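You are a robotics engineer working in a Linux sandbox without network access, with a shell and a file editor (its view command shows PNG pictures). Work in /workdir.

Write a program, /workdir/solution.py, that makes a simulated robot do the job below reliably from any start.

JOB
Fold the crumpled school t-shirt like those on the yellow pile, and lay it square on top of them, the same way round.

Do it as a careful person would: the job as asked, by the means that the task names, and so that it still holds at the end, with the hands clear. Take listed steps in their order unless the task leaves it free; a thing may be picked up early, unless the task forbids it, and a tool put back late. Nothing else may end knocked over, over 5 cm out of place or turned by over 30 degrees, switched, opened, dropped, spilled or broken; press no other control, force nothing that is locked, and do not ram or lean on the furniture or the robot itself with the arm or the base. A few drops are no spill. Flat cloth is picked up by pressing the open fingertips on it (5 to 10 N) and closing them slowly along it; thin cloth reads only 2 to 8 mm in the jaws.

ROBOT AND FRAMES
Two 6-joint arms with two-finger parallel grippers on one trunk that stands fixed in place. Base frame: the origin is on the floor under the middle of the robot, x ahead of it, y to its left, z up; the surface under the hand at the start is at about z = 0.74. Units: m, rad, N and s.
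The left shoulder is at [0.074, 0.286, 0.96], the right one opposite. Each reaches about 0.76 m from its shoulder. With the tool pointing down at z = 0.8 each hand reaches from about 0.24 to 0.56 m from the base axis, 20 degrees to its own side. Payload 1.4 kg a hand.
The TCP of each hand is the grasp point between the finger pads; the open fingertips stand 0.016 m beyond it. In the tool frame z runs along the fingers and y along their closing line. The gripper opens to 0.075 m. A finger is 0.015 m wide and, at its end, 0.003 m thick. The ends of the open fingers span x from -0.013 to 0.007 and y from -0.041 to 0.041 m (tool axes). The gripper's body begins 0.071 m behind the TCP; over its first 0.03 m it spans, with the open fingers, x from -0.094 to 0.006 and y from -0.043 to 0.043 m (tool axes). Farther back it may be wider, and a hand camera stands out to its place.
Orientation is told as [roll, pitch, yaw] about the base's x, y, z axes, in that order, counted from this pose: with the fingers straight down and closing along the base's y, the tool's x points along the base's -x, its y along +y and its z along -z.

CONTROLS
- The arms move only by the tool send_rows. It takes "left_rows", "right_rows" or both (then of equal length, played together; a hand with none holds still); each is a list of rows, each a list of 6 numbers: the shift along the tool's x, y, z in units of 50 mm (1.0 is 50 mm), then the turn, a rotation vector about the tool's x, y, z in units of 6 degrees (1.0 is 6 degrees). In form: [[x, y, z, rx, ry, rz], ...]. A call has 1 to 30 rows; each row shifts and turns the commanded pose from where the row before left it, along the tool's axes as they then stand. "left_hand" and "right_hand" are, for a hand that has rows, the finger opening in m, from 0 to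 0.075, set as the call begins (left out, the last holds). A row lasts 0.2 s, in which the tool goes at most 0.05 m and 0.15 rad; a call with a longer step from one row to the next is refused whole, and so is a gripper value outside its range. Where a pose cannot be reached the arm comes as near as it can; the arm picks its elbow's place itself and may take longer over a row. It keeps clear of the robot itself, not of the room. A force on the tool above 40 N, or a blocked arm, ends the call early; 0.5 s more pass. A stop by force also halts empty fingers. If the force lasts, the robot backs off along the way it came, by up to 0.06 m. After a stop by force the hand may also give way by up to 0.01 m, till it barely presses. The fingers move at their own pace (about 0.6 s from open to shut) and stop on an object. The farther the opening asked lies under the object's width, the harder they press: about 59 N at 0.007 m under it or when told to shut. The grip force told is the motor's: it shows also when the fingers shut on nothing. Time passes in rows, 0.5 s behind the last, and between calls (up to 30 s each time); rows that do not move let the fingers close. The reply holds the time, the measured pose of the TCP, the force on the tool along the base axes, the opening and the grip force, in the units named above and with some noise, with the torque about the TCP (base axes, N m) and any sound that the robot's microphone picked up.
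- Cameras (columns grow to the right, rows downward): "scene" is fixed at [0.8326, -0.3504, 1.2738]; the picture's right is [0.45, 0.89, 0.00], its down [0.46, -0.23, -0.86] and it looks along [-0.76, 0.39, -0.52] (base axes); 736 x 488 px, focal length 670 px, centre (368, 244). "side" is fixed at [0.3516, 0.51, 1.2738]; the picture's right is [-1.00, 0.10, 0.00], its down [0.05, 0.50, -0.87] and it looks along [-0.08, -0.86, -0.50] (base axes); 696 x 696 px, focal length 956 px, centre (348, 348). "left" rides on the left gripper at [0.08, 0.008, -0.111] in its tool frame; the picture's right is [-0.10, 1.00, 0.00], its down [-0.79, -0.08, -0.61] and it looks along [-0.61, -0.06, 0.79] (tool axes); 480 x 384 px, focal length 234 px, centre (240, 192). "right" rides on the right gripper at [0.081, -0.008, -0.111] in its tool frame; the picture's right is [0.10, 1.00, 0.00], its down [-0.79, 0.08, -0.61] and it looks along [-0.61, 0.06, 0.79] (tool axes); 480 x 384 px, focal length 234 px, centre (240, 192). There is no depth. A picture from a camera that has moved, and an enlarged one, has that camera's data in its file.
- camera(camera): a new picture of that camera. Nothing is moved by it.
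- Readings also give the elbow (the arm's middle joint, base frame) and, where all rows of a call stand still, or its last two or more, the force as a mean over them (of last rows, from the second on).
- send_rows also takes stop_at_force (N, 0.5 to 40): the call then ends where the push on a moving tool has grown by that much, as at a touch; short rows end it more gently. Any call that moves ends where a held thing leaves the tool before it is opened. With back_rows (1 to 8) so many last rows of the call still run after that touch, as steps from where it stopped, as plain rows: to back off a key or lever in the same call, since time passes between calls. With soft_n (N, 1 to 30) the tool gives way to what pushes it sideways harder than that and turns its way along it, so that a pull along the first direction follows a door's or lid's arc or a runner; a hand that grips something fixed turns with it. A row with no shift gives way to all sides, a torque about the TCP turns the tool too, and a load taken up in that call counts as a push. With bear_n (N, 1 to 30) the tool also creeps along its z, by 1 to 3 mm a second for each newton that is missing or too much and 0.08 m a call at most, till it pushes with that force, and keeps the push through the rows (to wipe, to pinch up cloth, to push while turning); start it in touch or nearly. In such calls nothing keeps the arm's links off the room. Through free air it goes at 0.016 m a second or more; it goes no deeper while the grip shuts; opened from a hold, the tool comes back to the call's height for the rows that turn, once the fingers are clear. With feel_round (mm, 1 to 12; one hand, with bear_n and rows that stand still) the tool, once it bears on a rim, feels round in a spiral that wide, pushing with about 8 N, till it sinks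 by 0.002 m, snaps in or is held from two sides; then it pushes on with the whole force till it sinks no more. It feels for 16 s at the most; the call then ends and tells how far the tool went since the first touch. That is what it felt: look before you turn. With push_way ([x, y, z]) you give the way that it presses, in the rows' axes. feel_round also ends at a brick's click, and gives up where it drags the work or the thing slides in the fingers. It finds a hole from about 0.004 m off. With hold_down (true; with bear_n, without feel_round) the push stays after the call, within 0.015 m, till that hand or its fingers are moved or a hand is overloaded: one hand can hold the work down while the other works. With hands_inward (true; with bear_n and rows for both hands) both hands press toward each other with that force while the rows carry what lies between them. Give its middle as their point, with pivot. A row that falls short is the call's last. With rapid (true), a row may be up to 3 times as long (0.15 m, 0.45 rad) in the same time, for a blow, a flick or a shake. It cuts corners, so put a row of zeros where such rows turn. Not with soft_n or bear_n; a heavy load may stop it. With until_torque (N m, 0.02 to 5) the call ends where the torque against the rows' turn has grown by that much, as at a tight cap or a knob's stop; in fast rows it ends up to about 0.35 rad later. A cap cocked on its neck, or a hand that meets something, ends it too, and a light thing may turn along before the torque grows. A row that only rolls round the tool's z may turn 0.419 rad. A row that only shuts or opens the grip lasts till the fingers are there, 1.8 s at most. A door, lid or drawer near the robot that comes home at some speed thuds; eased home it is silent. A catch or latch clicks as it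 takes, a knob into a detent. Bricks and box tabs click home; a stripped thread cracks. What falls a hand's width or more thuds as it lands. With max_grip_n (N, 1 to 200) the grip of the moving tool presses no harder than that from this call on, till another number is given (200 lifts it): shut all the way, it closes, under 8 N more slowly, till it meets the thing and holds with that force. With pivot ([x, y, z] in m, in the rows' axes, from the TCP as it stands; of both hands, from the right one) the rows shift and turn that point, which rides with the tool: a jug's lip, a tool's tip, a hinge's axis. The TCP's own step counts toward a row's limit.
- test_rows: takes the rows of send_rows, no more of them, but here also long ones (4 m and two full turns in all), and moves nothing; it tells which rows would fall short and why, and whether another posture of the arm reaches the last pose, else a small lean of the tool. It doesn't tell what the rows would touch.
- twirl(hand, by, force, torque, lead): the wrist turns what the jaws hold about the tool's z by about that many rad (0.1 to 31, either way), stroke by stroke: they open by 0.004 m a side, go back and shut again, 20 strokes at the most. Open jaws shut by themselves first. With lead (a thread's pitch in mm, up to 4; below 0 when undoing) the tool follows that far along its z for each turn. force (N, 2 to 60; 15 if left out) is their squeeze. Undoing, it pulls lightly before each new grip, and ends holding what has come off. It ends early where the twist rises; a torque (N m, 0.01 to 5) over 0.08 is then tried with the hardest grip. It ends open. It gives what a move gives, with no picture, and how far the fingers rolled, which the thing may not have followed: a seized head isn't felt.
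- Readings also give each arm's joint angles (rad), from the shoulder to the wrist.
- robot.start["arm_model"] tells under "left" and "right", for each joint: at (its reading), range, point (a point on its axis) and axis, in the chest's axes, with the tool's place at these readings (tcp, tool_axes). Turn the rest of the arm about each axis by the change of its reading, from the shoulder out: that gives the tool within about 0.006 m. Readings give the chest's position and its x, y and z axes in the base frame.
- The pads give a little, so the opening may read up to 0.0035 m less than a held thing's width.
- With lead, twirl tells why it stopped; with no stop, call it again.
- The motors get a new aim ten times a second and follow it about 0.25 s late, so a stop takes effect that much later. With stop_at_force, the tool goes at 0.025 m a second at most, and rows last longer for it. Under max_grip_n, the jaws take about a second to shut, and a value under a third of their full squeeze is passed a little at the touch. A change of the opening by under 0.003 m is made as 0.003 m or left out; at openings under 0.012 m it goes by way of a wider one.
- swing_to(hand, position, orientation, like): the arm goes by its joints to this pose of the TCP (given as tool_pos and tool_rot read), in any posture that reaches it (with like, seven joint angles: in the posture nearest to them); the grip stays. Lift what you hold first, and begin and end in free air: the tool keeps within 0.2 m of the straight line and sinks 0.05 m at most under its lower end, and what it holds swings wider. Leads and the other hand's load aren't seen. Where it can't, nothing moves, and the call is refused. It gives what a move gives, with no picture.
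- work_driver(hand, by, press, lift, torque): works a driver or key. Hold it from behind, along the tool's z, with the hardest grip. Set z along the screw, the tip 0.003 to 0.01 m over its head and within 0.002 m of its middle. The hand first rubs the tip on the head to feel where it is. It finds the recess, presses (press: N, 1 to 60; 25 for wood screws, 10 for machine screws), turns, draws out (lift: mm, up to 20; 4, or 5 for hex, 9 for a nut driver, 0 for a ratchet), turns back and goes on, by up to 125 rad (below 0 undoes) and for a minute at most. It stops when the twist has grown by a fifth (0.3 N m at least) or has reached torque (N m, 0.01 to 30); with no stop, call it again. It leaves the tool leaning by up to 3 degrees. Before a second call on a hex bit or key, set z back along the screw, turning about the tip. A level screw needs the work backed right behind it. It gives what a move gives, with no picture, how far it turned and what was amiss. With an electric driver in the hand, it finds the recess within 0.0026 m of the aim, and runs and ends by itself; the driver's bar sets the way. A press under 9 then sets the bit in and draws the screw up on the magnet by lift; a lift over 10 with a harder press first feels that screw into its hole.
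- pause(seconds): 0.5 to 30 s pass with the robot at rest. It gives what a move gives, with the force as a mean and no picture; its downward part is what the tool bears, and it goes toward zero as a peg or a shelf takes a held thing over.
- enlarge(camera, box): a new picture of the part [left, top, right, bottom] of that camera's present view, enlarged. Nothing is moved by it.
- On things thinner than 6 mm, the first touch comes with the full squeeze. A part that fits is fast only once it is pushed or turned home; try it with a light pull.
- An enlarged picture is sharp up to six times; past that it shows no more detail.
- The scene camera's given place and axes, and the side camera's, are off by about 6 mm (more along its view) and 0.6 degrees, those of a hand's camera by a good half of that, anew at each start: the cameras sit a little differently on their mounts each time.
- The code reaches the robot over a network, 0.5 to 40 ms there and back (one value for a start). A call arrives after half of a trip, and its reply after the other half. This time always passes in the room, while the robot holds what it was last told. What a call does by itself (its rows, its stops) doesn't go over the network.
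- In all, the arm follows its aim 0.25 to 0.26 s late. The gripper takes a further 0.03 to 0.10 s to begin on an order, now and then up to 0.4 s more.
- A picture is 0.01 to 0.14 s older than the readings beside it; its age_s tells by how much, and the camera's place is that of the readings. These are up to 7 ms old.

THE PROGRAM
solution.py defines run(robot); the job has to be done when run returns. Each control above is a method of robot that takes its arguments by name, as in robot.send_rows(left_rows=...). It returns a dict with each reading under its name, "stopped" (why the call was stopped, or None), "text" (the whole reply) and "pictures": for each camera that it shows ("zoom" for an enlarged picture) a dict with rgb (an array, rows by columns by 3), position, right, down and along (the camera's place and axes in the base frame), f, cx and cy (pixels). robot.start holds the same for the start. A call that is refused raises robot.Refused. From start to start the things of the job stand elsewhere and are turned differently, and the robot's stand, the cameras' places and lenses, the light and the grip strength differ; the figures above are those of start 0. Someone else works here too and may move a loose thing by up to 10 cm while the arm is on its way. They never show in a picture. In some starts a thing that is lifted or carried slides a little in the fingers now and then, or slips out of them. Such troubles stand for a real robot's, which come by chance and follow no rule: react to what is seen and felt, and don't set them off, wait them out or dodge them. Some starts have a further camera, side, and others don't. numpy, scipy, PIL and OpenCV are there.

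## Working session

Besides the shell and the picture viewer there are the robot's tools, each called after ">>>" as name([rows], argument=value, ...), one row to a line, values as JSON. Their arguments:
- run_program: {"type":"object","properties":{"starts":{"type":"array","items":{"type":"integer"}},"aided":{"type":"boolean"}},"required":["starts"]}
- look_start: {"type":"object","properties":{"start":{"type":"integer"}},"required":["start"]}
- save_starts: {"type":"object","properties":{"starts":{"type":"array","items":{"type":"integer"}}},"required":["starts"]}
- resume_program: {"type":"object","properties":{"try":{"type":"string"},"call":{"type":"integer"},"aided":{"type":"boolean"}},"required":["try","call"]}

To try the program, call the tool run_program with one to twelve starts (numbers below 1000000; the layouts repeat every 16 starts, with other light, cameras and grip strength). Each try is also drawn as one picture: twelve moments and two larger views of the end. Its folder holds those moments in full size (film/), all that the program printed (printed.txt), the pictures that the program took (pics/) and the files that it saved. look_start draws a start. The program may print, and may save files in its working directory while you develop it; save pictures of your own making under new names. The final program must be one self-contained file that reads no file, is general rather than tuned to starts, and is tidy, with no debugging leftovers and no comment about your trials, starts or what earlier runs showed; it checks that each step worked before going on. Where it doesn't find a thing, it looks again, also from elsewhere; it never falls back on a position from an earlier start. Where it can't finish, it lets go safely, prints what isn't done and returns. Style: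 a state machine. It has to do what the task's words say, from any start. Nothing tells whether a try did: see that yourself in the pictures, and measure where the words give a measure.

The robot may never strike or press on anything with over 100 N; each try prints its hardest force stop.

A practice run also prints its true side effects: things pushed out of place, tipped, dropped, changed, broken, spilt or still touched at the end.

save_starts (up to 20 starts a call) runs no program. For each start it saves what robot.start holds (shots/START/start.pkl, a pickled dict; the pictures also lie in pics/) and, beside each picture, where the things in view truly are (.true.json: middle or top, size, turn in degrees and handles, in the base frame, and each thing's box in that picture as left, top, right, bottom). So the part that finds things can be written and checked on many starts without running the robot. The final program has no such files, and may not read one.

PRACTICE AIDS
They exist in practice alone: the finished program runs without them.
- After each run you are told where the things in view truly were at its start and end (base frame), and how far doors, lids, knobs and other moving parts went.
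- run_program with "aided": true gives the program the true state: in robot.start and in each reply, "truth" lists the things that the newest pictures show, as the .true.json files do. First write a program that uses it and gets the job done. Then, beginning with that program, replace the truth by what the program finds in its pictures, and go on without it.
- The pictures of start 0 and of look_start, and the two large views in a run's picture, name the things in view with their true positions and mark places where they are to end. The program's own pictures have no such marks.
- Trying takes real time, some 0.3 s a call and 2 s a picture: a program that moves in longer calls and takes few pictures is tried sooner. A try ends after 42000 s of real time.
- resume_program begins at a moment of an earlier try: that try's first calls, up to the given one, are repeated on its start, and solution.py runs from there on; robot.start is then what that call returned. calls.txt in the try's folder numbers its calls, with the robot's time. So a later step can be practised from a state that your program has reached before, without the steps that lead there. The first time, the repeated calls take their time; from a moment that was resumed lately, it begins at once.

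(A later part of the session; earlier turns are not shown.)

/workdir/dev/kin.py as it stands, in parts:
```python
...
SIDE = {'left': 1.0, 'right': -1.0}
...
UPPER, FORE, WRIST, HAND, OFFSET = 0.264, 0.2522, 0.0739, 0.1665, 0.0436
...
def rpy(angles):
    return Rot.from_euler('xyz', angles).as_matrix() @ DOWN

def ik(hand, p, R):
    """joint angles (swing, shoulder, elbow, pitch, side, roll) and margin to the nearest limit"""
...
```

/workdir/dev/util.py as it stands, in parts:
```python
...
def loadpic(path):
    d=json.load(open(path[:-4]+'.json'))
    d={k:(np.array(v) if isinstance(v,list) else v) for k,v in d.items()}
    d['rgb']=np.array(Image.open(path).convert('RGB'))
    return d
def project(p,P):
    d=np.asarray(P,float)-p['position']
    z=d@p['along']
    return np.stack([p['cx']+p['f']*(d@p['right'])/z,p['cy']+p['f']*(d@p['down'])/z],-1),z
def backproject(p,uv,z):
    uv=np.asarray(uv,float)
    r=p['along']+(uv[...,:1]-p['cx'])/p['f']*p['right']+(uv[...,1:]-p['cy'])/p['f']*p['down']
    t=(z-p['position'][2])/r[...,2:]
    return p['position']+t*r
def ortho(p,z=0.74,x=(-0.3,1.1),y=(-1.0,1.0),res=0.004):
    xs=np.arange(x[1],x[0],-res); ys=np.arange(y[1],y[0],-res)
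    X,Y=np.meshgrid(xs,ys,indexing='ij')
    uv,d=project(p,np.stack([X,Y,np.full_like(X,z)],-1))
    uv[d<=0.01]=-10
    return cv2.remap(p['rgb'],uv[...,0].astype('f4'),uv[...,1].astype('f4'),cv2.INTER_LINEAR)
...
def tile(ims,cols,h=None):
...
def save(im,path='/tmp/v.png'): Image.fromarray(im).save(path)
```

View /tmp/v.png

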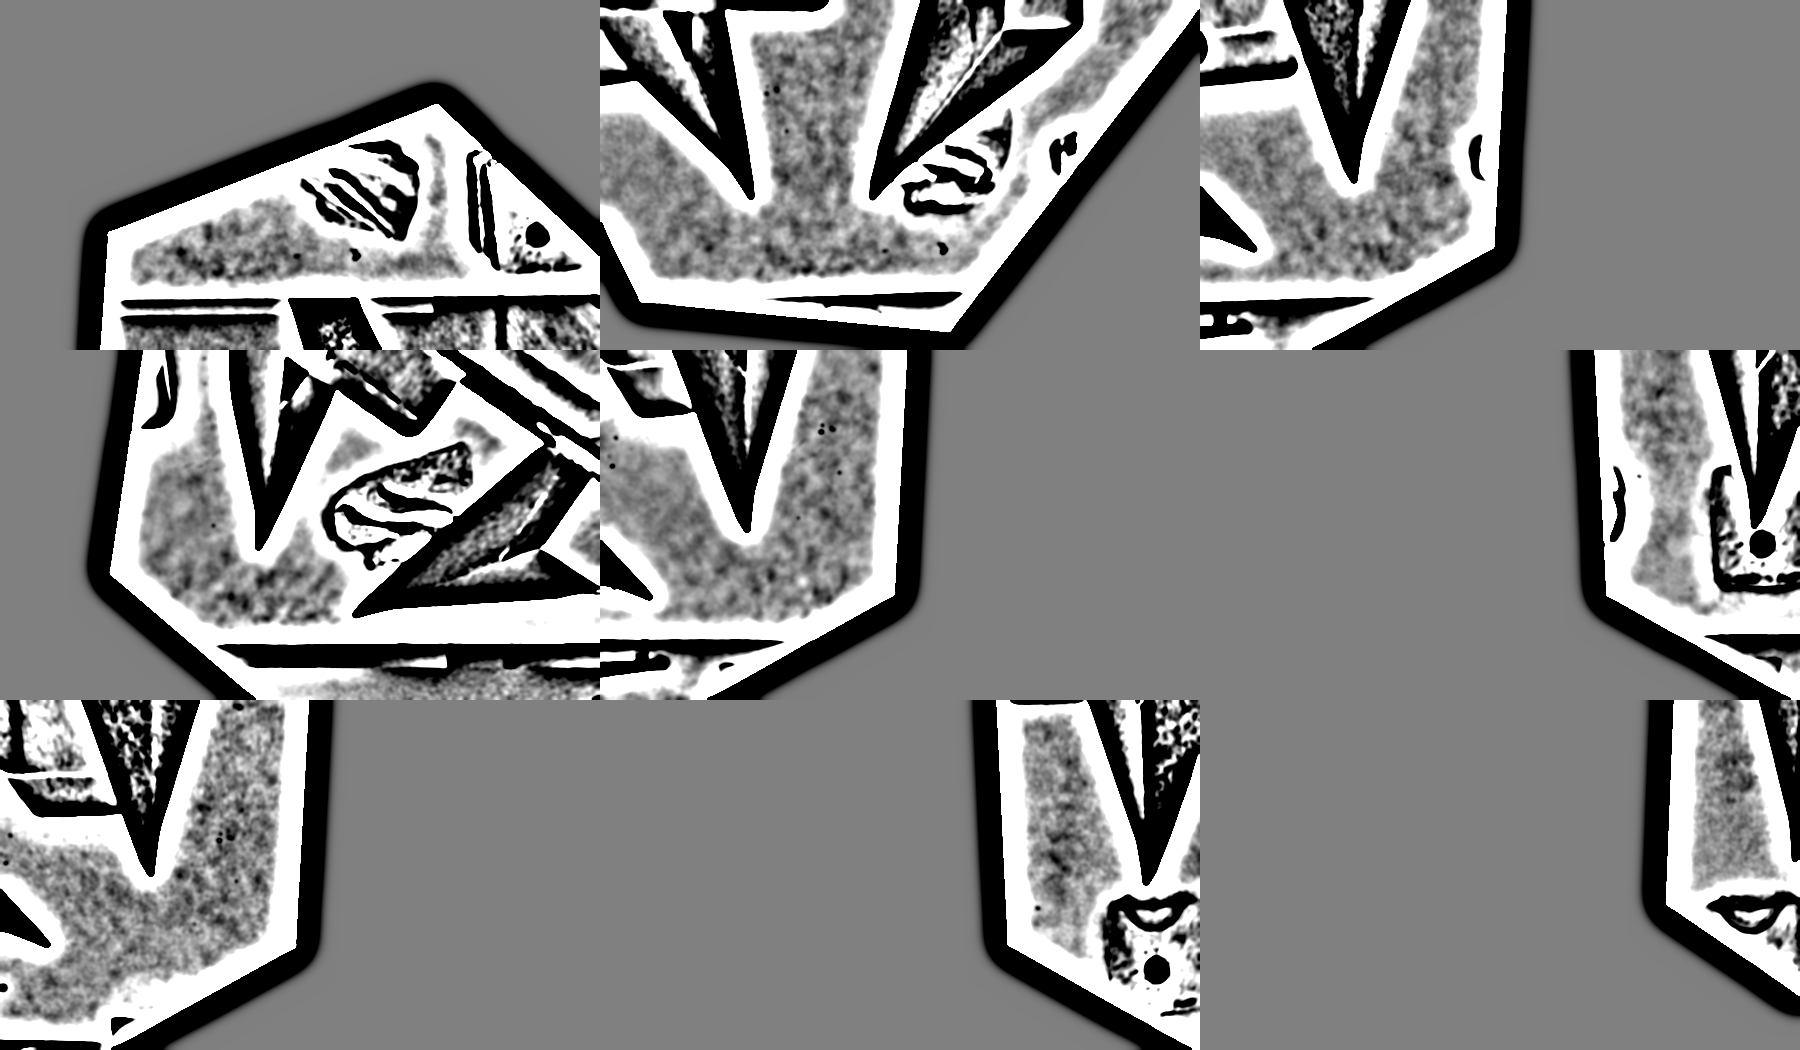

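```bash
cd /workdir; cat > dev/tex.py <<'E'
import sys; sys.path.insert(0,'/workdir/dev')
from util import *
def tablemask(rgb):
    f=cv2.GaussianBlur(rgb.astype('f4'),(0,0),1.0)+1
    v=f.mean(-1); sat=(f.max(-1)-f.min(-1))/f.max(-1)
    grey=sat<0.38
    ref=np.percentile(v[grey],90)
    L=np.log(v); g=np.hypot(cv2.Sobel(L,cv2.CV_32F,1,0),cv2.Sobel(L,cv2.CV_32F,0,1))/8
    m=grey&(v>0.62*ref)
    m=cv2.morphologyEx(m.astype('u1'),cv2.MORPH_CLOSE,np.ones((7,7)))
    return cv2.erode(m,np.ones((9,9)))
def band(p,x,y,res,s1=1.2,s2=6):
    q=dict(p); q['rgb']=np.dstack([np.log(p['rgb'].astype('f4').mean(-1)+3),tablemask(p['rgb']).astype('f4')])
    o=ortho(q,0.74,x,y,res); m=(o[...,1]>0.99).astype('f4'); L=o[...,0]*m
    G=lambda a,s: cv2.GaussianBlur(a,(0,0),s)
    hp=(G(L,s1)/(G(m,s1)+1e-6)-G(L,s2)/(G(m,s2)+1e-6))*m
    hp=(hp-G(hp,s2)/(G(m,s2)+1e-6))*m
    return np.clip(hp,-0.03,0.03),m
E
cat > /tmp/a.py <<'E'
import sys; sys.path.insert(0,'/workdir/dev')
from tex import *
x=(0.1,0.8);y=(-0.5,0.8);res=0.003
ims=[]
for s,(a,b) in ((8,(2,4)),(8,(4,8)),(8,(2,0)),(7,(2,4)),(7,(4,10)),(2,(2,4)),(2,(4,12))):
    log=pickle.load(open(f'runs/008_start{s}/log.pkl','rb'))
    A,ma=band(log[a][1],x,y,res);B,mb=band(log[b][1],x,y,res)
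    out=[]
    for i in range(40,A.shape[0]-40,20):
        for j in range(40,A.shape[1]-40,20):
            if ma[i-16:i+16,j-16:j+16].mean()<0.95 or mb[i-20:i+20,j-20:j+20].mean()<0.9: continue
            c=cv2.matchTemplate(B[i-36:i+36,j-36:j+36],A[i-16:i+16,j-16:j+16],cv2.TM_CCORR_NORMED)
            _,v,_,l=cv2.minMaxLoc(c); out.append(f'{v:.2f}({l[0]-20},{l[1]-20})')
    print(s,a,b,' '.join(out[:22]))
    if len(ims)<6: ims+=[np.clip(128+I*8000,0,255).astype('u1') for I in (A,B)]
save(tile(ims,2))
E
python3 /tmp/a.py
```

```text
8 2 4 0.64(-1,0) 0.77(-2,0) 0.43(4,-19) 0.64(-2,0) 0.71(-2,0) 0.33(-11,-20) 0.72(-1,0) 0.74(-2,0) 0.71(-2,0) 0.62(-3,0) 0.78(-1,0) 0.81(-2,0) 0.72(-2,0) 0.65(-2,0) 0.81(-2,-1) 0.83(-1,-1) 0.89(-2,-1) 0.83(-2,-1) 0.80(-1,-1) 0.76(-2,-1) 0.81(-2,0) 0.90(-2,0)
8 4 8 0.81(-2,3) 0.69(-2,2) 0.72(-2,2) 0.82(-2,1) 0.82(-3,1) 0.35(-9,10) 0.40(0,0) 0.74(-1,1) 0.40(0,-2) 0.49(0,0) 0.61(-1,0) 0.62(-1,0) 0.57(-1,0) 0.66(-2,0) 0.76(-1,0) 0.72(-2,0) 0.78(-1,0) 0.70(-1,0) 0.70(-1,-1) 0.72(-1,-1) 0.74(-2,0) 0.73(-2,0)
8 2 0 0.77(6,3) 0.72(7,3) 0.89(6,1) 0.91(6,2) 0.89(6,2) 0.85(6,2) 0.87(6,3) 0.56(6,3)
7 2 4 0.54(-4,-6) 0.70(-5,-5) 0.80(-5,-5) 0.78(-6,-3) 0.80(-5,-3) 0.83(-4,-3) 0.79(-3,-3) 0.68(-3,-3) 0.77(-3,-3)
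7 4 10 0.75(-8,2) 0.78(-7,3) 0.36(-2,7) 0.64(-8,3) 0.60(-9,-1) 0.34(-8,-3) 0.52(-7,2) 0.89(-9,1) 0.54(-8,1) 0.54(-9,1) 0.96(-10,0) 0.77(-9,0) 0.68(-8,1) 0.77(-8,0)
2 2 4 0.57(-6,-1) 0.41(-8,-1) 0.40(-6,-1) 0.65(-6,-1) 0.52(-7,-1) 0.45(-2,20) 0.70(-7,-1) 0.70(-7,0) 0.57(-9,1)
2 4 12 0.34(-2,5) 0.43(-2,5) 0.66(-2,4) 0.48(-1,3) 0.68(-2,4) 0.35(-1,2) 0.66(-1,2) 0.63(-2,3) 0.42(-1,2) 0.58(-2,2) 0.66(-2,2) 0.58(-2,2)
```

View /tmp/v.png

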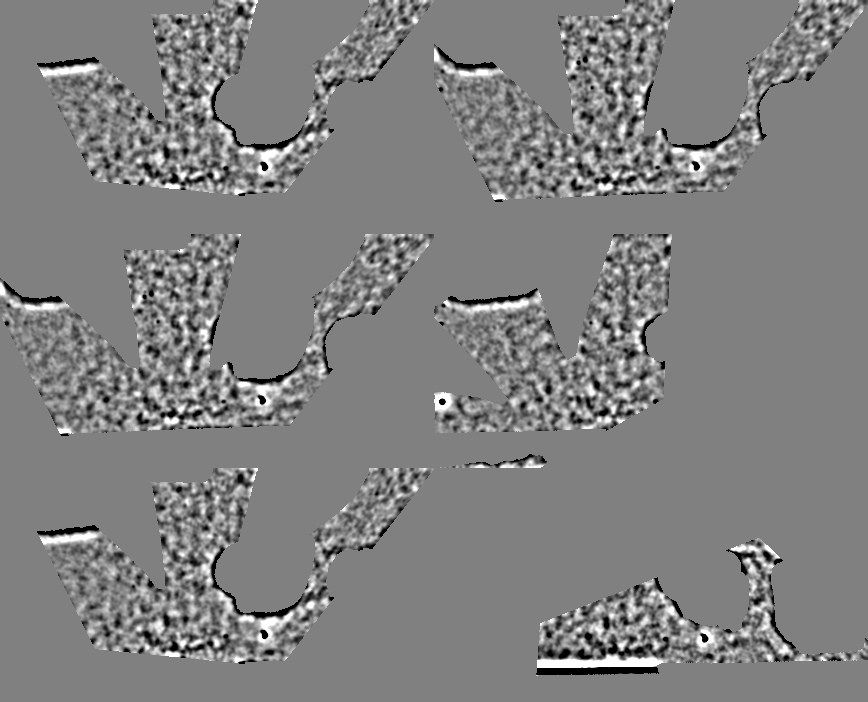

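```bash
cd /workdir; cat >> dev/tex.py <<'E'
from scipy.spatial.transform import Rotation as Rot
X=(0.0,1.0);Y=(-1.0,1.0);RES=0.003
def band2(p):
    hp,m=band(p,X,Y,RES)
    return hp,m
def matches(A,ma,B,mb,h=14,S=22,step=14,thr=0.55):
    out=[]
    both=cv2.blur(ma,(2*h,2*h))>0.85
    both&=cv2.blur(mb,(2*h,2*h))>0.6
    I,J=np.nonzero(both[::step,::step])
    for i,j in zip(I*step,J*step):
        if min(i,j)<h+S or i>A.shape[0]-h-S or j>A.shape[1]-h-S: continue
        T=A[i-h:i+h,j-h:j+h]
        if np.abs(T).max()>0.0299 and (np.abs(T)>0.0299).mean()>0.03: continue
        c=cv2.matchTemplate(B[i-h-S:i+h+S,j-h-S:j+h+S],T,cv2.TM_CCORR_NORMED)
        _,v,_,(u,w)=cv2.minMaxLoc(c)
        if v<thr or min(u,w)<1 or max(u,w)>2*S-1: continue
        du=0.5*(c[w,u-1]-c[w,u+1])/(c[w,u-1]-2*v+c[w,u+1]); dw=0.5*(c[w-1,u]-c[w+1,u])/(c[w-1,u]-2*v+c[w+1,u])
        out.append((i-.5,j-.5,i-.5+w-S+dw,j-.5+u-S+du,v))
    return np.array(out).reshape(-1,5)
def toxy(ij): return np.stack([X[1]-ij[:,0]*RES,Y[1]-ij[:,1]*RES,np.full(len(ij),0.74)],-1)
def moved(p,d,c):
    R=Rot.from_rotvec(d[3:]).as_matrix(); q=dict(p)
    for k in('right','down','along'): q[k]=R@p[k]
    q['position']=c+d[:3]+R@(p['position']-c); return q
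def hit(p,uv,c):
    P=backproject(p,uv,0.74); r=P-p['position']
    A=np.zeros((len(P),2,3)); A[:,0,0]=A[:,1,1]=1; A[:,:,2]=-r[:,:2]/r[:,2:]
    a=P-c; S=np.zeros((len(P),3,3)); S[:,0,1]=a[:,2];S[:,0,2]=-a[:,1];S[:,1,0]=-a[:,2];S[:,1,2]=a[:,0];S[:,2,0]=a[:,1];S[:,2,1]=-a[:,0]
    return P[:,:2],np.concatenate([A,A@S],2)
def pairs(pics):
    bs=[band2(p) for p in pics]; M=[]
    for i in range(len(pics)):
        for j in range(i):
            m=matches(*bs[i],*bs[j])
            if len(m)<5: continue
            H,inl=cv2.estimateAffinePartial2D(m[:,:2].copy(),m[:,2:4].copy(),ransacReprojThreshold=2.5)
            if H is None or inl.sum()<5: continue
            m=m[inl[:,0]>0]
            M.append((i,j,toxy(m[:,:2]),toxy(m[:,2:4])))
    return M
def adjust(pics,cs,M,Pinv,d0=None,it=8):
    n=len(pics); d=np.zeros((n,6)) if d0 is None else d0.copy()
    for k in range(it):
        H=Pinv.copy(); g=Pinv@d.ravel(); rs=[]
        cur=[moved(p,d[i],cs[i]) for i,p in enumerate(pics)]
        for i,j,ua,ub in M:
            a,Ja=hit(cur[i],ua,cs[i]+d[i,:3]); b,Jb=hit(cur[j],ub,cs[j]+d[j,:3])
            r=a-b; e=np.linalg.norm(r,axis=1); rs.append(e)
            s=max(0.002,0.02*0.5**k); w=1/(1+(e/s)**2)/0.003**2
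            J=np.concatenate([Ja,-Jb],2); idx=np.r_[6*i:6*i+6,6*j:6*j+6]
            H[np.ix_(idx,idx)]+=np.einsum('n,nia,nib->ab',w,J,J); g[idx]+=np.einsum('n,nia,ni->a',w,J,r)
        d-=np.linalg.solve(H,g).reshape(n,6)
    return d,np.concatenate(rs),np.sqrt(np.diag(np.linalg.inv(H))).reshape(n,6)
E
cat > /tmp/a.py <<'E'
import sys,time; sys.path.insert(0,'/workdir/dev')
from tex import *
np.set_printoptions(precision=1,suppress=True,linewidth=200)
for s in (0,1,2,3,4,5,7,8,9,12,13,15):
    log=pickle.load(open(f'runs/008_start{s}/log.pkl','rb'))
    pics=[l[1] for l in log]
    cs=[np.array(l[2][l[0]+'_tool_pos']) if l[0] in('left','right') else l[1]['position'] for l in log]
    sig=np.concatenate([[.006]*3+[np.radians(3 if l[0] in('left','right') else 0.5)]*3 for l in log])
    d=np.zeros((len(pics),6)); t=time.time()
    for rep in range(2):
        cur=[moved(p,d[i],cs[i]) for i,p in enumerate(pics)]
        M=[(i,j,project(cur[i],a)[0],project(cur[j],b)[0]) for i,j,a,b in pairs(cur)]
        d,rs,sd=adjust(pics,cs,M,np.diag(sig**-2),d)
    print(s,len(M),len(rs),np.median(rs)*1000,round(time.time()-t))
    pickle.dump((M,d,sd,cs,[(l[0],{k:v for k,v in l[1].items() if k!='rgb'},l[2]) for l in log]),open(f'/tmp/ba{s}.pkl','wb'))
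    if s==8:
      for h in ('left','right'):
        for i,l in enumerate(log):
            if l[0]==h: print(h,i//2-1,np.round(l[2][h+'_joint angles'],1),d[i,:3]*1000,np.degrees(d[i,3:]),'sd',sd[i,:3].max().round(3),np.degrees(sd[i,3:]).max().round(1))
E
python3 /tmp/a.py
```

```text
0 362 6006 1.4284160563378767 10
1 344 6991 1.5828852068541026 13
2 306 4282 1.4426772434597952 11
3 356 6008 1.5879202575742297 8
4 119 1189 1.7334824909769533 6
5 375 8380 1.385546720811042 9
7 365 8120 1.3023387433140068 8
8 360 8350 1.347477283019205 10
left 0 [0.2 0.2 0.  1.7 1.3 1.6 0.2] [-0.3  0.8 -2.5] [-0.7  0.4 -1.8] sd 0.001 0.2
left 1 [ 0.  -0.1  0.   1.8  1.5  1.6  0. ] [-0.6 -1.1 -3.2] [-0.9  0.2 -1.9] sd 0.001 0.2
left 2 [ 0.6 -0.1  0.   1.8  1.5  1.6  0. ] [ 1.1  1.5 -3.4] [-0.6  0.6 -2. ] sd 0.002 0.2
left 3 [-0.6 -0.   0.   1.7  1.5  1.6 -0. ] [-1.4 -1.8 -3.9] [-1.5 -0.5 -1.9] sd 0.002 0.2
left 4 [-0.7  0.4  0.   1.4  1.4  1.6 -0. ] [-1.5 -3.3 -2.5] [-1.4 -0.5 -2. ] sd 0.002 0.2
left 5 [0.  0.4 0.  1.3 1.4 1.6 0. ] [-0.5 -0.5 -2. ] [-1.   0.2 -1.9] sd 0.001 0.2
left 6 [ 0.6  0.3  0.   1.5  1.4  1.6 -0. ] [ 1.9  0.3 -3.8] [-0.3  0.6 -1.9] sd 0.001 0.2
left 7 [0.5 0.2 0.  1.6 1.3 1.6 0.9] [-2.2  3.4 -3.5] [-0.3  0.5 -2.1] sd 0.001 0.2
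left 8 [ 0.7  0.2  0.   1.6  1.3  1.6 -0.8] [ 2.5 -1.2 -2.8] [-0.1  1.  -1.9] sd 0.001 0.2
left 9 [0.4 0.3 0.  1.8 1.  1.6 0. ] [ 1.3 -0.2 -2.4] [-0.4  0.6 -1.9] sd 0.001 0.2
left 10 [ 0.4 -0.2  0.   1.6  1.4  1.6 -0. ] [-1.2  1.  -3.7] [ 0.2  0.3 -2.2] sd 0.001 0.2
left 11 [ 0.3  0.6  0.   1.1  1.4  1.6 -1.3] [-0.1 -5.8 -3.6] [-0.8  0.8 -1.9] sd 0.002 0.2
left 12 [ 0.2  0.4  0.   1.4  1.3  1.6 -2.1] [-2.8 -8.5 -4.2] [-0.8  0.8 -2. ] sd 0.002 0.2
left 13 [-0.3  0.4  0.   1.7  0.6  1.6 -0. ] [-3.2 -3.  -2.5] [-0.5  0.5 -2.2] sd 0.002 0.2
right 0 [0.7 0.3 0.  1.4 1.5 1.6 0.7] [ 3.3 -8.4 -4. ] [-1.5  2.5  0.6] sd 0.001 0.2
right 1 [-0.  -0.1  0.   1.8  1.5  1.6 -0. ] [ 0.6  2.2 -2.4] [1.4 2.6 0.5] sd 0.002 0.2
right 2 [ 0.6 -0.1  0.   1.8  1.5  1.6  0. ] [ 0.8 -3.5 -3.5] [-0.9  2.7  0.6] sd 0.001 0.2
right 3 [-0.6 -0.   0.   1.7  1.5  1.6 -0. ] [ 3.3  7.8 -3.2] [3.4 1.  0.5] sd 0.002 0.2
right 4 [-0.7  0.4  0.   1.4  1.4  1.6  0. ] [ 3.5  7.5 -0.4] [3.8 1.1 0.8] sd 0.003 0.4
right 5 [-0.   0.4  0.   1.4  1.4  1.6  0. ] [-0.2  3.2 -1.3] [1.5 2.8 0.5] sd 0.002 0.2
right 6 [0.6 0.3 0.  1.5 1.4 1.6 0. ] [ 0.8 -3.6 -3. ] [-1.   2.8  0.5] sd 0.001 0.2
right 7 [0.5 0.2 0.  1.6 1.3 1.6 0.9] [ 0.5 -6.4 -2.5] [-0.6  2.8  0.7] sd 0.001 0.2
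right 8 [ 0.7  0.2  0.   1.6  1.3  1.6 -0.8] [ 0.3 -3.6 -3.8] [-1.6  3.   0.4] sd 0.001 0.2
right 9 [ 0.4  0.3  0.   1.8  1.   1.6 -0. ] [ 1.4 -3.1 -1.3] [-0.3  3.1  0.6] sd 0.001 0.2
right 10 [ 0.4 -0.2  0.   1.6  1.4  1.6  0. ] [-0.7 -2.7 -6.5] [-0.8  2.9  0.9] sd 0.001 0.2
right 11 [ 0.3  0.6  0.   1.1  1.4  1.6 -1.3] [-4.6  3.7 -3.3] [0.1 3.2 0.7] sd 0.002 0.2
right 12 [ 0.2  0.5  0.   1.4  1.3  1.6 -2.1] [-4.   3.3 -4.5] [0.5 3.6 0.8] sd 0.002 0.2
right 13 [-0.4  0.4  0.   1.7  0.6  1.6 -0. ] [ 1.2  6.4 -5.6] [2.4 2.6 1.4] sd 0.002 0.3
9 361 7630 1.2946610985925893 11
12 329 7323 1.521304523861895 8
13 216 3231 1.488097139921614 6
15 370 7807 1.424758367364623 9
```

```bash
cd /workdir; cat >> dev/tex.py <<'E'
from kin import *
def axes(hand,p,R):
    q,_=ik(hand,p,R)
    o=np.array([np.cos(q[0]),np.sin(q[0]),0]); a=np.array([-o[1],o[0],0]); Z=np.array([0,0,1.])
    base=np.array([0.06,0.3*SIDE[hand],0.96]); sh=base+0.02*o
    dirn=lambda t: np.sin(t)*o+np.cos(t)*Z
    el=sh+UPPER*dirn(q[1]); wr=el+FORE*dirn(q[1]+q[2]-0.24); w=wr+WRIST*dirn(q[1:4].sum())
    x0=dirn(q[1:4].sum()+np.pi/2)
    return q,[(Z,base),(a,sh),(a,el),(a,wr),(x0,w),(R[:,2],w)],(sh,el,wr,w)
def basis(hand,p,R):
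    q,ax,(sh,el,wr,w)=axes(hand,p,R)
    J=np.array([np.r_[np.cross(a,p-c),a] for a,c in ax]).T
    cam=p+R@np.array([0.08,0,-0.111])
    Mo=np.array([np.r_[R[:,k],0,0,0] for k in range(3)]+[np.r_[np.cross(R[:,k],p-cam),R[:,k]] for k in range(3)]).T
    masses=[(1.2,(sh+el)/2,1),(1.0,(el+wr)/2,2),(0.45,wr,2),(0.4,w,3),(0.8,w+0.07*R[:,2],5)]
    tau=np.array([sum(a@np.cross(x-c,[0,0,-9.81*m]) for m,x,k in masses if k>=j) for j,(a,c) in enumerate(ax)])
    return J,Mo,(J*tau)[:,1:5],q
E
cat > /tmp/a.py <<'E'
import sys,time; sys.path.insert(0,'/workdir/dev')
from tex import *
np.set_printoptions(precision=1,suppress=True,linewidth=200)
r=np.radians
for s in (0,1,2,3,5,7,8,9,12,13,15):
    M,d,sd,cs,log=pickle.load(open(f'/tmp/ba{s}.pkl','rb'))
    n=len(log); B=np.zeros((6*n,32)); eps=[]
    for i,(c,p,rd) in enumerate(log):
        if c in SIDE:
            J,Mo,G,q=basis(c,cs[i],rpy(rd[c+'_tool_rot'])); k=16*(c=='right')
            B[6*i:6*i+6,k:k+16]=np.hstack([J,Mo,G]); eps+=[0.001]*3+[r(0.15)]*3
        else: eps+=[0.006]*3+[r(.5)]*3
    sg=np.array(([r(2)]*6+[0.002]*3+[r(.3)]*3+[r(0.2),r(.2),r(.5),r(.5)])*2)
    C=B@np.diag(sg**2)@B.T+np.diag(np.array(eps)**2); Pinv=np.linalg.inv(C)
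    d2,rs,sd2=adjust([l[1] for l in log],cs,M,Pinv,d)
    th=sg**2*(B.T@Pinv@d2.ravel()); e=(d2.ravel()-B@th).reshape(n,6)
    print(s,'res %.2f'%(np.median(rs)*1000),'eps',e[2:,:3].std(0)*1000,np.degrees(e[2:,3:].std(0)).round(2),'tcp',d2[2:,:3].mean(0)*1000,d2[2:,:3].std(0)*1000,'fixed',(d2[0,:3]*1000),np.degrees(d2[0,3:]))
    for k in(0,16): print('    off',np.degrees(th[k:k+6]),'mount',th[k+6:k+9]*1000,np.degrees(th[k+9:k+12]),'sag',np.degrees(th[k+12:k+16])*10)
E
python3 /tmp/a.py
```

```text
0 res 1.46 eps [0.5 0.5 0.9] [0.2 0.1 0.1] tcp [-4.6 -0.7 -1.6] [2.4 4.2 2.1] fixed [-12.4   3.3  -7.1] [ 0.4 -0.2  0.3]
    off [ 0.4 -1.   1.   0.3  1.6  0.8] mount [-0.3  2.2  0.6] [-0.1 -0.1 -0.1] sag [0.5 1.  3.9 0.2]
    off [ 0.6 -0.9  0.2  0.7  1.  -2. ] mount [-0.5 -2.   1.3] [ 0.3 -0.5  0.1] sag [0.5 0.8 4.3 0.1]
1 res 1.63 eps [0.8 0.7 0.9] [0.2 0.1 0.1] tcp [ 3.  12.5 -3.1] [7.8 5.1 2.6] fixed [ 2.6 20.1  0.1] [0.5 0.5 1.1]
    off [ 1.6 -0.9  1.1  0.9 -0.4  1.6] mount [-5.3 -0.6  2.6] [-0.4 -0.2  0.1] sag [0.5 0.3 4.  0. ]
    off [ 2.1 -2.   2.  -4.7 -1.2  3. ] mount [ 2.  -1.4  0.6] [-0.4 -0.4  0.1] sag [ 0.6 -0.3  2.   0.1]
2 res 1.52 eps [0.7 0.6 0.7] [0.1 0.1 0.1] tcp [-6.6 11.3 -6.4] [9.6 6.4 2. ] fixed [-9.4  3.4 -4.9] [0.3 0.6 0.1]
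    off [ 1.6 -1.4  1.7  1.7  0.5 -1.6] mount [-0.1  1.4  1.8] [ 0.1 -0.1 -0.1] sag [0.6 2.  6.5 0.2]
    off [ 1.4 -1.1  1.  -1.6 -0.9  1.1] mount [-6.3  1.2  2.1] [-0.  -0.6 -0. ] sag [0.7 1.2 4.3 0. ]
3 res 1.69 eps [0.8 0.7 1.3] [0.3 0.2 0.1] tcp [-18.1   0.5  -0.7] [4.9 9.3 2.8] fixed [-7.8 -1.1 -7.8] [ 0.4 -0.   0. ]
    off [ 0.6 -2.2  1.6  3.   2.1 -3.8] mount [ 3.4 -0.2  1.5] [-0.5 -0.3 -0.1] sag [1.  1.1 9.9 0.1]
    off [ 0.3 -2.   1.5  2.  -0.8 -0.5] mount [-2.  -3.9 -1.4] [-0.  -0.1  0.2] sag [0.8 1.2 7.3 0.1]
5 res 1.43 eps [0.9 1.1 0.8] [0.2 0.1 0.1] tcp [-10.4 -11.6  -1.4] [10.5  8.3  5. ] fixed [-17.2 -37.8   0.7] [-0.1  0.  -2.4]
    off [-2.6 -2.3  1.  -1.1  0.2  1.1] mount [-2.5  0.9 -0.1] [-0.3 -0.1 -0. ] sag [1.  0.3 5.3 0. ]
    off [-2.8 -0.1  0.8  4.9 -1.7  0.9] mount [-6.6  0.8  1.4] [ 0.2 -0.4 -0. ] sag [0.2 1.5 6.  0.1]
7 res 1.36 eps [0.6 0.6 0.6] [0.2 0.1 0.1] tcp [-14.9  -4.3   4.6] [4.4 8.8 2.6] fixed [-9.8 -6.3  3.3] [-0.1 -0.6 -0.4]
    off [-1.4 -0.2 -0.   2.4 -1.5 -0.8] mount [ 2.3  0.5 -3.7] [ 0.2 -0.2 -0. ] sag [0.2 0.4 5.2 0.1]
    off [ 0.7 -0.7  0.5  3.3  3.2  1.3] mount [ 5.   0.4 -4.5] [ 0.2 -0.2  0. ] sag [ 0.3  0.6  5.3 -0.1]
8 res 1.38 eps [0.7 0.5 0.7] [0.2 0.1 0.1] tcp [-7.3 -3.7 -1.5] [4.2 4.8 1.4] fixed [2.4 3.1 1.3] [-0.3 -0.1 -1.4]
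    off [-0.9 -1.   0.7  0.2  0.8  2.1] mount [-1.9  2.6  0.5] [ 0.1 -0.2 -0.1] sag [0.4 0.6 4.3 0.1]
    off [-0.9 -0.8  0.9  2.5 -1.1 -0.6] mount [-2.9 -0.4  1.2] [-0.2 -0.2  0. ] sag [0.3 0.3 4.9 0. ]
9 res 1.33 eps [0.7 0.6 0.7] [0.2 0.1 0.1] tcp [-1.  -3.1 -2.7] [5.6 4.5 5.1] fixed [ 4.  -5.6  6.8] [-0.5 -0.  -0.7]
    off [-1.  -0.2 -0.2 -0.8  1.1  4.2] mount [ 1.3  5.3 -2.1] [ 0.  -0.2 -0.2] sag [0.3 0.1 3.5 0. ]
    off [-1.  -0.6  1.4  0.7 -0.3  0.9] mount [-1.6  1.2  4.3] [ 0.2 -0.2 -0. ] sag [ 0.4 -0.2  3.4  0.1]
12 res 1.54 eps [0.7 0.6 0.6] [0.1 0.1 0.1] tcp [ 2.1 -4.7 -3.7] [4.2 3.3 3.6] fixed [  0.8 -21.5   8.6] [-0.1 -0.1 -1.2]
    off [-1.7 -0.9  0.1 -2.1 -0.8  1.6] mount [ 0.2 -0.3  0. ] [-0.6  0.   0.1] sag [ 0.5  0.7  3.2 -0. ]
    off [-1.  -0.3  0.7  0.1 -0.2  0.5] mount [-4.2 -0.1  3.2] [-0.2 -0.5  0. ] sag [0.2 1.2 4.2 0.3]
13 res 1.71 eps [0.5 0.7 0.4] [0.1 0.1 0.1] tcp [-6.4  0.3  4.8] [2.1 4.  4.1] fixed [-1.2 -1.8  7.8] [ 0.4  0.3 -0.2]
    off [-0.1 -1.   0.   1.6  1.3 -1.1] mount [0.2 1.8 0.1] [ 0.2 -0.2 -0.1] sag [0.9 0.3 5.4 0. ]
    off [ 2.5 -3.   0.4  0.1  3.8 -0.9] mount [1.  2.3 0.3] [-0.3 -0.3 -0.1] sag [ 1.2  0.7  0.2 -0.1]
15 res 1.46 eps [0.7 0.8 0.8] [0.2 0.1 0.1] tcp [-2.6  3.  -2.9] [5.1 3.3 1.4] fixed [-2.3  1.  -3.1] [-0.1  0.1  0.7]
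    off [ 1.3 -1.   0.9  0.6  1.6 -2.6] mount [-3.8 -1.4  0.9] [ 0.  -0.1  0. ] sag [0.4 1.2 5.  0.3]
    off [ 0.9 -1.3  1.  -1.7  0.3  3.1] mount [-1.8 -1.1  1.2] [ 0.1 -0.4  0.1] sag [ 0.4  1.   2.9 -0.1]
```

```bash
cd /workdir; cat > /tmp/a.py <<'E'
import sys,time; sys.path.insert(0,'/workdir/dev')
from tex import *
np.set_printoptions(precision=1,suppress=True,linewidth=200)
r=np.radians
for s in (0,5,7,3,9):
    M,d,sd,cs,log=pickle.load(open(f'/tmp/ba{s}.pkl','rb'))
    n=len(log); B=np.zeros((6*n,32)); eps=[]
    for i,(c,p,rd) in enumerate(log):
        if c in SIDE:
            J,Mo,G,q=basis(c,cs[i],rpy(rd[c+'_tool_rot'])); k=16*(c=='right')
            B[6*i:6*i+6,k:k+16]=np.hstack([J,Mo,G]); eps+=[0.001]*3+[r(0.15)]*3
        else: eps+=[0.006]*3+[r(.5)]*3
    sg=np.array(([r(2)]*6+[0.002]*3+[r(.3)]*3+[r(0.2),r(.2),r(.5),r(.5)])*2)
    C=B@np.diag(sg**2)@B.T+np.diag(np.array(eps)**2); Pinv=np.linalg.inv(C)
    out=[]
    for k1,fs in ((0,1),(-.02,1),(-.04,1),(.02,1),(.04,1),(0,.98),(0,1.02)):
        def und(i,u):
            if log[i][0] not in SIDE: return u
            p=log[i][1]; c=np.array([p['cx'],p['cy']]); x=(u-c)/p['f']; return c+p['f']*fs*x*(1+k1*(x**2).sum(1,keepdims=True))
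        d2,rs,sd2=adjust([l[1] for l in log],cs,[(i,j,und(i,a),und(j,b)) for i,j,a,b in M],Pinv,d,it=5)
        out.append(f'{k1},{fs}: {np.median(rs)*1000:.2f} {d2.ravel()@Pinv@d2.ravel():.0f}')
    print(s,' | '.join(out))
ims=[]
for s,k in ((9,7),(9,5),(8,5),(7,5)):
    log=pickle.load(open(f'runs/008_start{s}/log.pkl','rb'))
    pile=[t for l in log for t in (l[3] or []) if t['name'].startswith('folded') and t['centre'][2]>0.76][0]; c=pile['centre']
    M,d,sd,cs,_=pickle.load(open(f'/tmp/ba{s}.pkl','rb'))
    x=(c[0]-.16,c[0]+.16);y=(c[1]-.14,c[1]+.14)
    k=3 if s==9 and k==7 else (15 if s==9 else k)
    o=ortho(moved(log[k][1],d[k],cs[k]),0.782,x,y,0.0007)
    cv2.rectangle(o,(int((.14-.0945)/.0007),int((.16-.1145)/.0007)),(int((.14+.0945)/.0007),int((.16+.1145)/.0007)),(255,0,0))
    ims.append(o)
save(tile(ims,4))
E
python3 /tmp/a.py
```

```text
0 0,1: 1.46 125 | -0.02,1: 1.68 208 | -0.04,1: 2.08 361 | 0.02,1: 1.64 165 | 0.04,1: 2.02 271 | 0,0.98: 1.50 164 | 0,1.02: 1.59 144
5 0,1: 1.43 312 | -0.02,1: 1.66 415 | -0.04,1: 2.10 530 | 0.02,1: 1.65 337 | 0.04,1: 2.05 428 | 0,0.98: 1.46 338 | 0,1.02: 1.53 348
7 0,1: 1.35 200 | -0.02,1: 1.74 400 | -0.04,1: 2.44 709 | 0.02,1: 1.69 286 | 0.04,1: 2.35 513 | 0,0.98: 1.42 302 | 0,1.02: 1.50 186
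3 0,1: 1.68 294 | -0.02,1: 1.96 351 | -0.04,1: 2.50 476 | 0.02,1: 1.89 397 | 0.04,1: 2.36 589 | 0,0.98: 1.68 335 | 0,1.02: 1.75 311
9 0,1: 1.33 133 | -0.02,1: 1.69 305 | -0.04,1: 2.39 634 | 0.02,1: 1.66 293 | 0.04,1: 2.27 572 | 0,0.98: 1.42 187 | 0,1.02: 1.41 179
```

View /tmp/v.png

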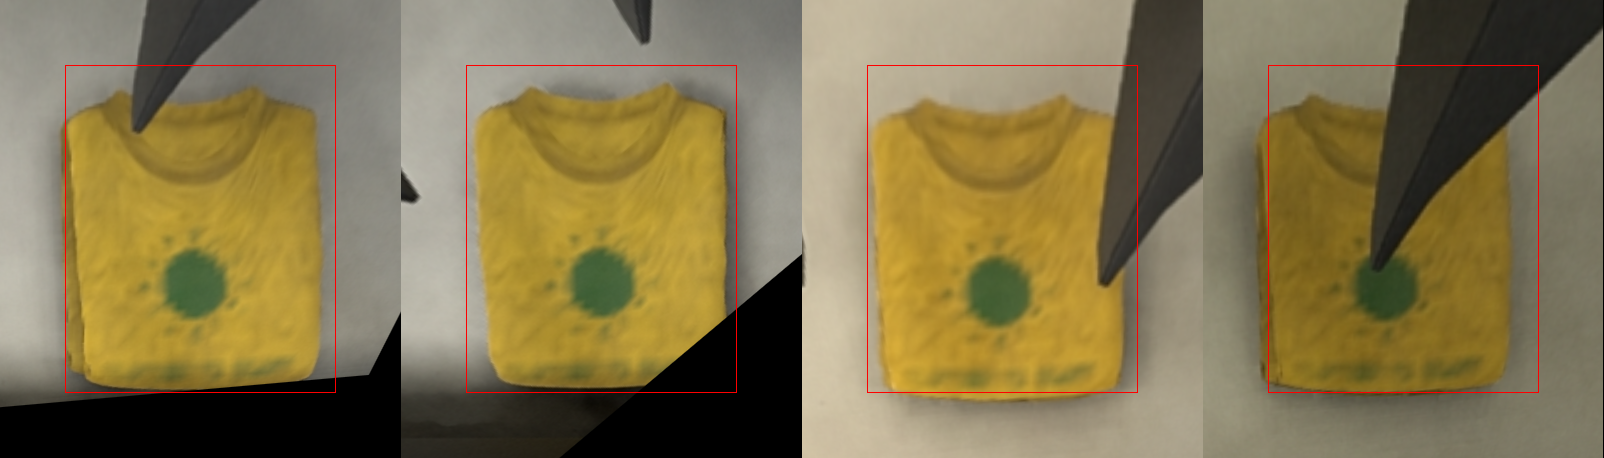

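```bash
cd /workdir
cat > /tmp/a.py <<'E'
import sys; sys.path.insert(0,'/workdir/dev')
from util import *
from scipy.optimize import least_squares
p=loadpic('shots/0/pics/000_scene.png')
def f(v):
    x,w,z1,z0=v
    return (project(p,[[x,w,z1],[x,w,z0],[x,-w,z1],[x,-w,z0]])[0]-[[626,157],[620,193],[3,305],[14,355]]).ravel()
r=least_squares(f,[.13,.4,.88,.83]); print(r.x,r.fun.round(1))
for s in range(16):
    st=pickle.load(open(f'shots/{s}/start.pkl','rb')); print(s,[(st['pictures'][c]['f'],st['pictures'][c]['rgb'].shape[:2]) for c in('left','right')],end='; ')
a=np.max([pickle.load(open(f'shots/{s}/start.pkl','rb'))['pictures']['left']['rgb'].mean(-1)*0+0 for s in range(1)],0)
L=np.mean([pickle.load(open(f'shots/{s}/start.pkl','rb'))['pictures']['left']['rgb'] for s in range(16)],0).astype('u1')
R=np.mean([pickle.load(open(f'shots/{s}/start.pkl','rb'))['pictures']['right']['rgb'][:,::-1] for s in range(16)],0).astype('u1')
poly=np.array([(172,156),(186,166),(188,296),(228,294),(230,268),(296,264),(287,152),(300,146),(432,276),(420,320),(392,384),(100,384),(104,342),(54,284)])
for I in(L,R): cv2.polylines(I,[poly],True,(255,0,0))
save(tile([L,R],2))
E
python3 /tmp/a.py
```

```text
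[0.16469981 0.43426884 0.86182372 0.79892236] [ 0.4 -2.7 -1.5 -1.9 -2.3  2.9  3.2  0.1]
0 [(233.6, (384, 480)), (233.6, (384, 480))]; 1 [(233.6, (384, 480)), (233.6, (384, 480))]; 2 [(233.6, (384, 480)), (233.6, (384, 480))]; 3 [(233.6, (384, 480)), (233.6, (384, 480))]; 4 [(233.6, (384, 480)), (233.6, (384, 480))]; 5 [(233.6, (384, 480)), (233.6, (384, 480))]; 6 [(233.6, (384, 480)), (233.6, (384, 480))]; 7 [(233.6, (384, 480)), (233.6, (384, 480))]; 8 [(233.6, (384, 480)), (233.6, (384, 480))]; 9 [(233.6, (384, 480)), (233.6, (384, 480))]; 10 [(233.6, (384, 480)), (233.6, (384, 480))]; 11 [(233.6, (384, 480)), (233.6, (384, 480))]; 12 [(233.6, (384, 480)), (233.6, (384, 480))]; 13 [(233.6, (384, 480)), (233.6, (384, 480))]; 14 [(233.6, (384, 480)), (233.6, (384, 480))]; 15 [(233.6, (384, 480)), (233.6, (384, 480))]; 
```

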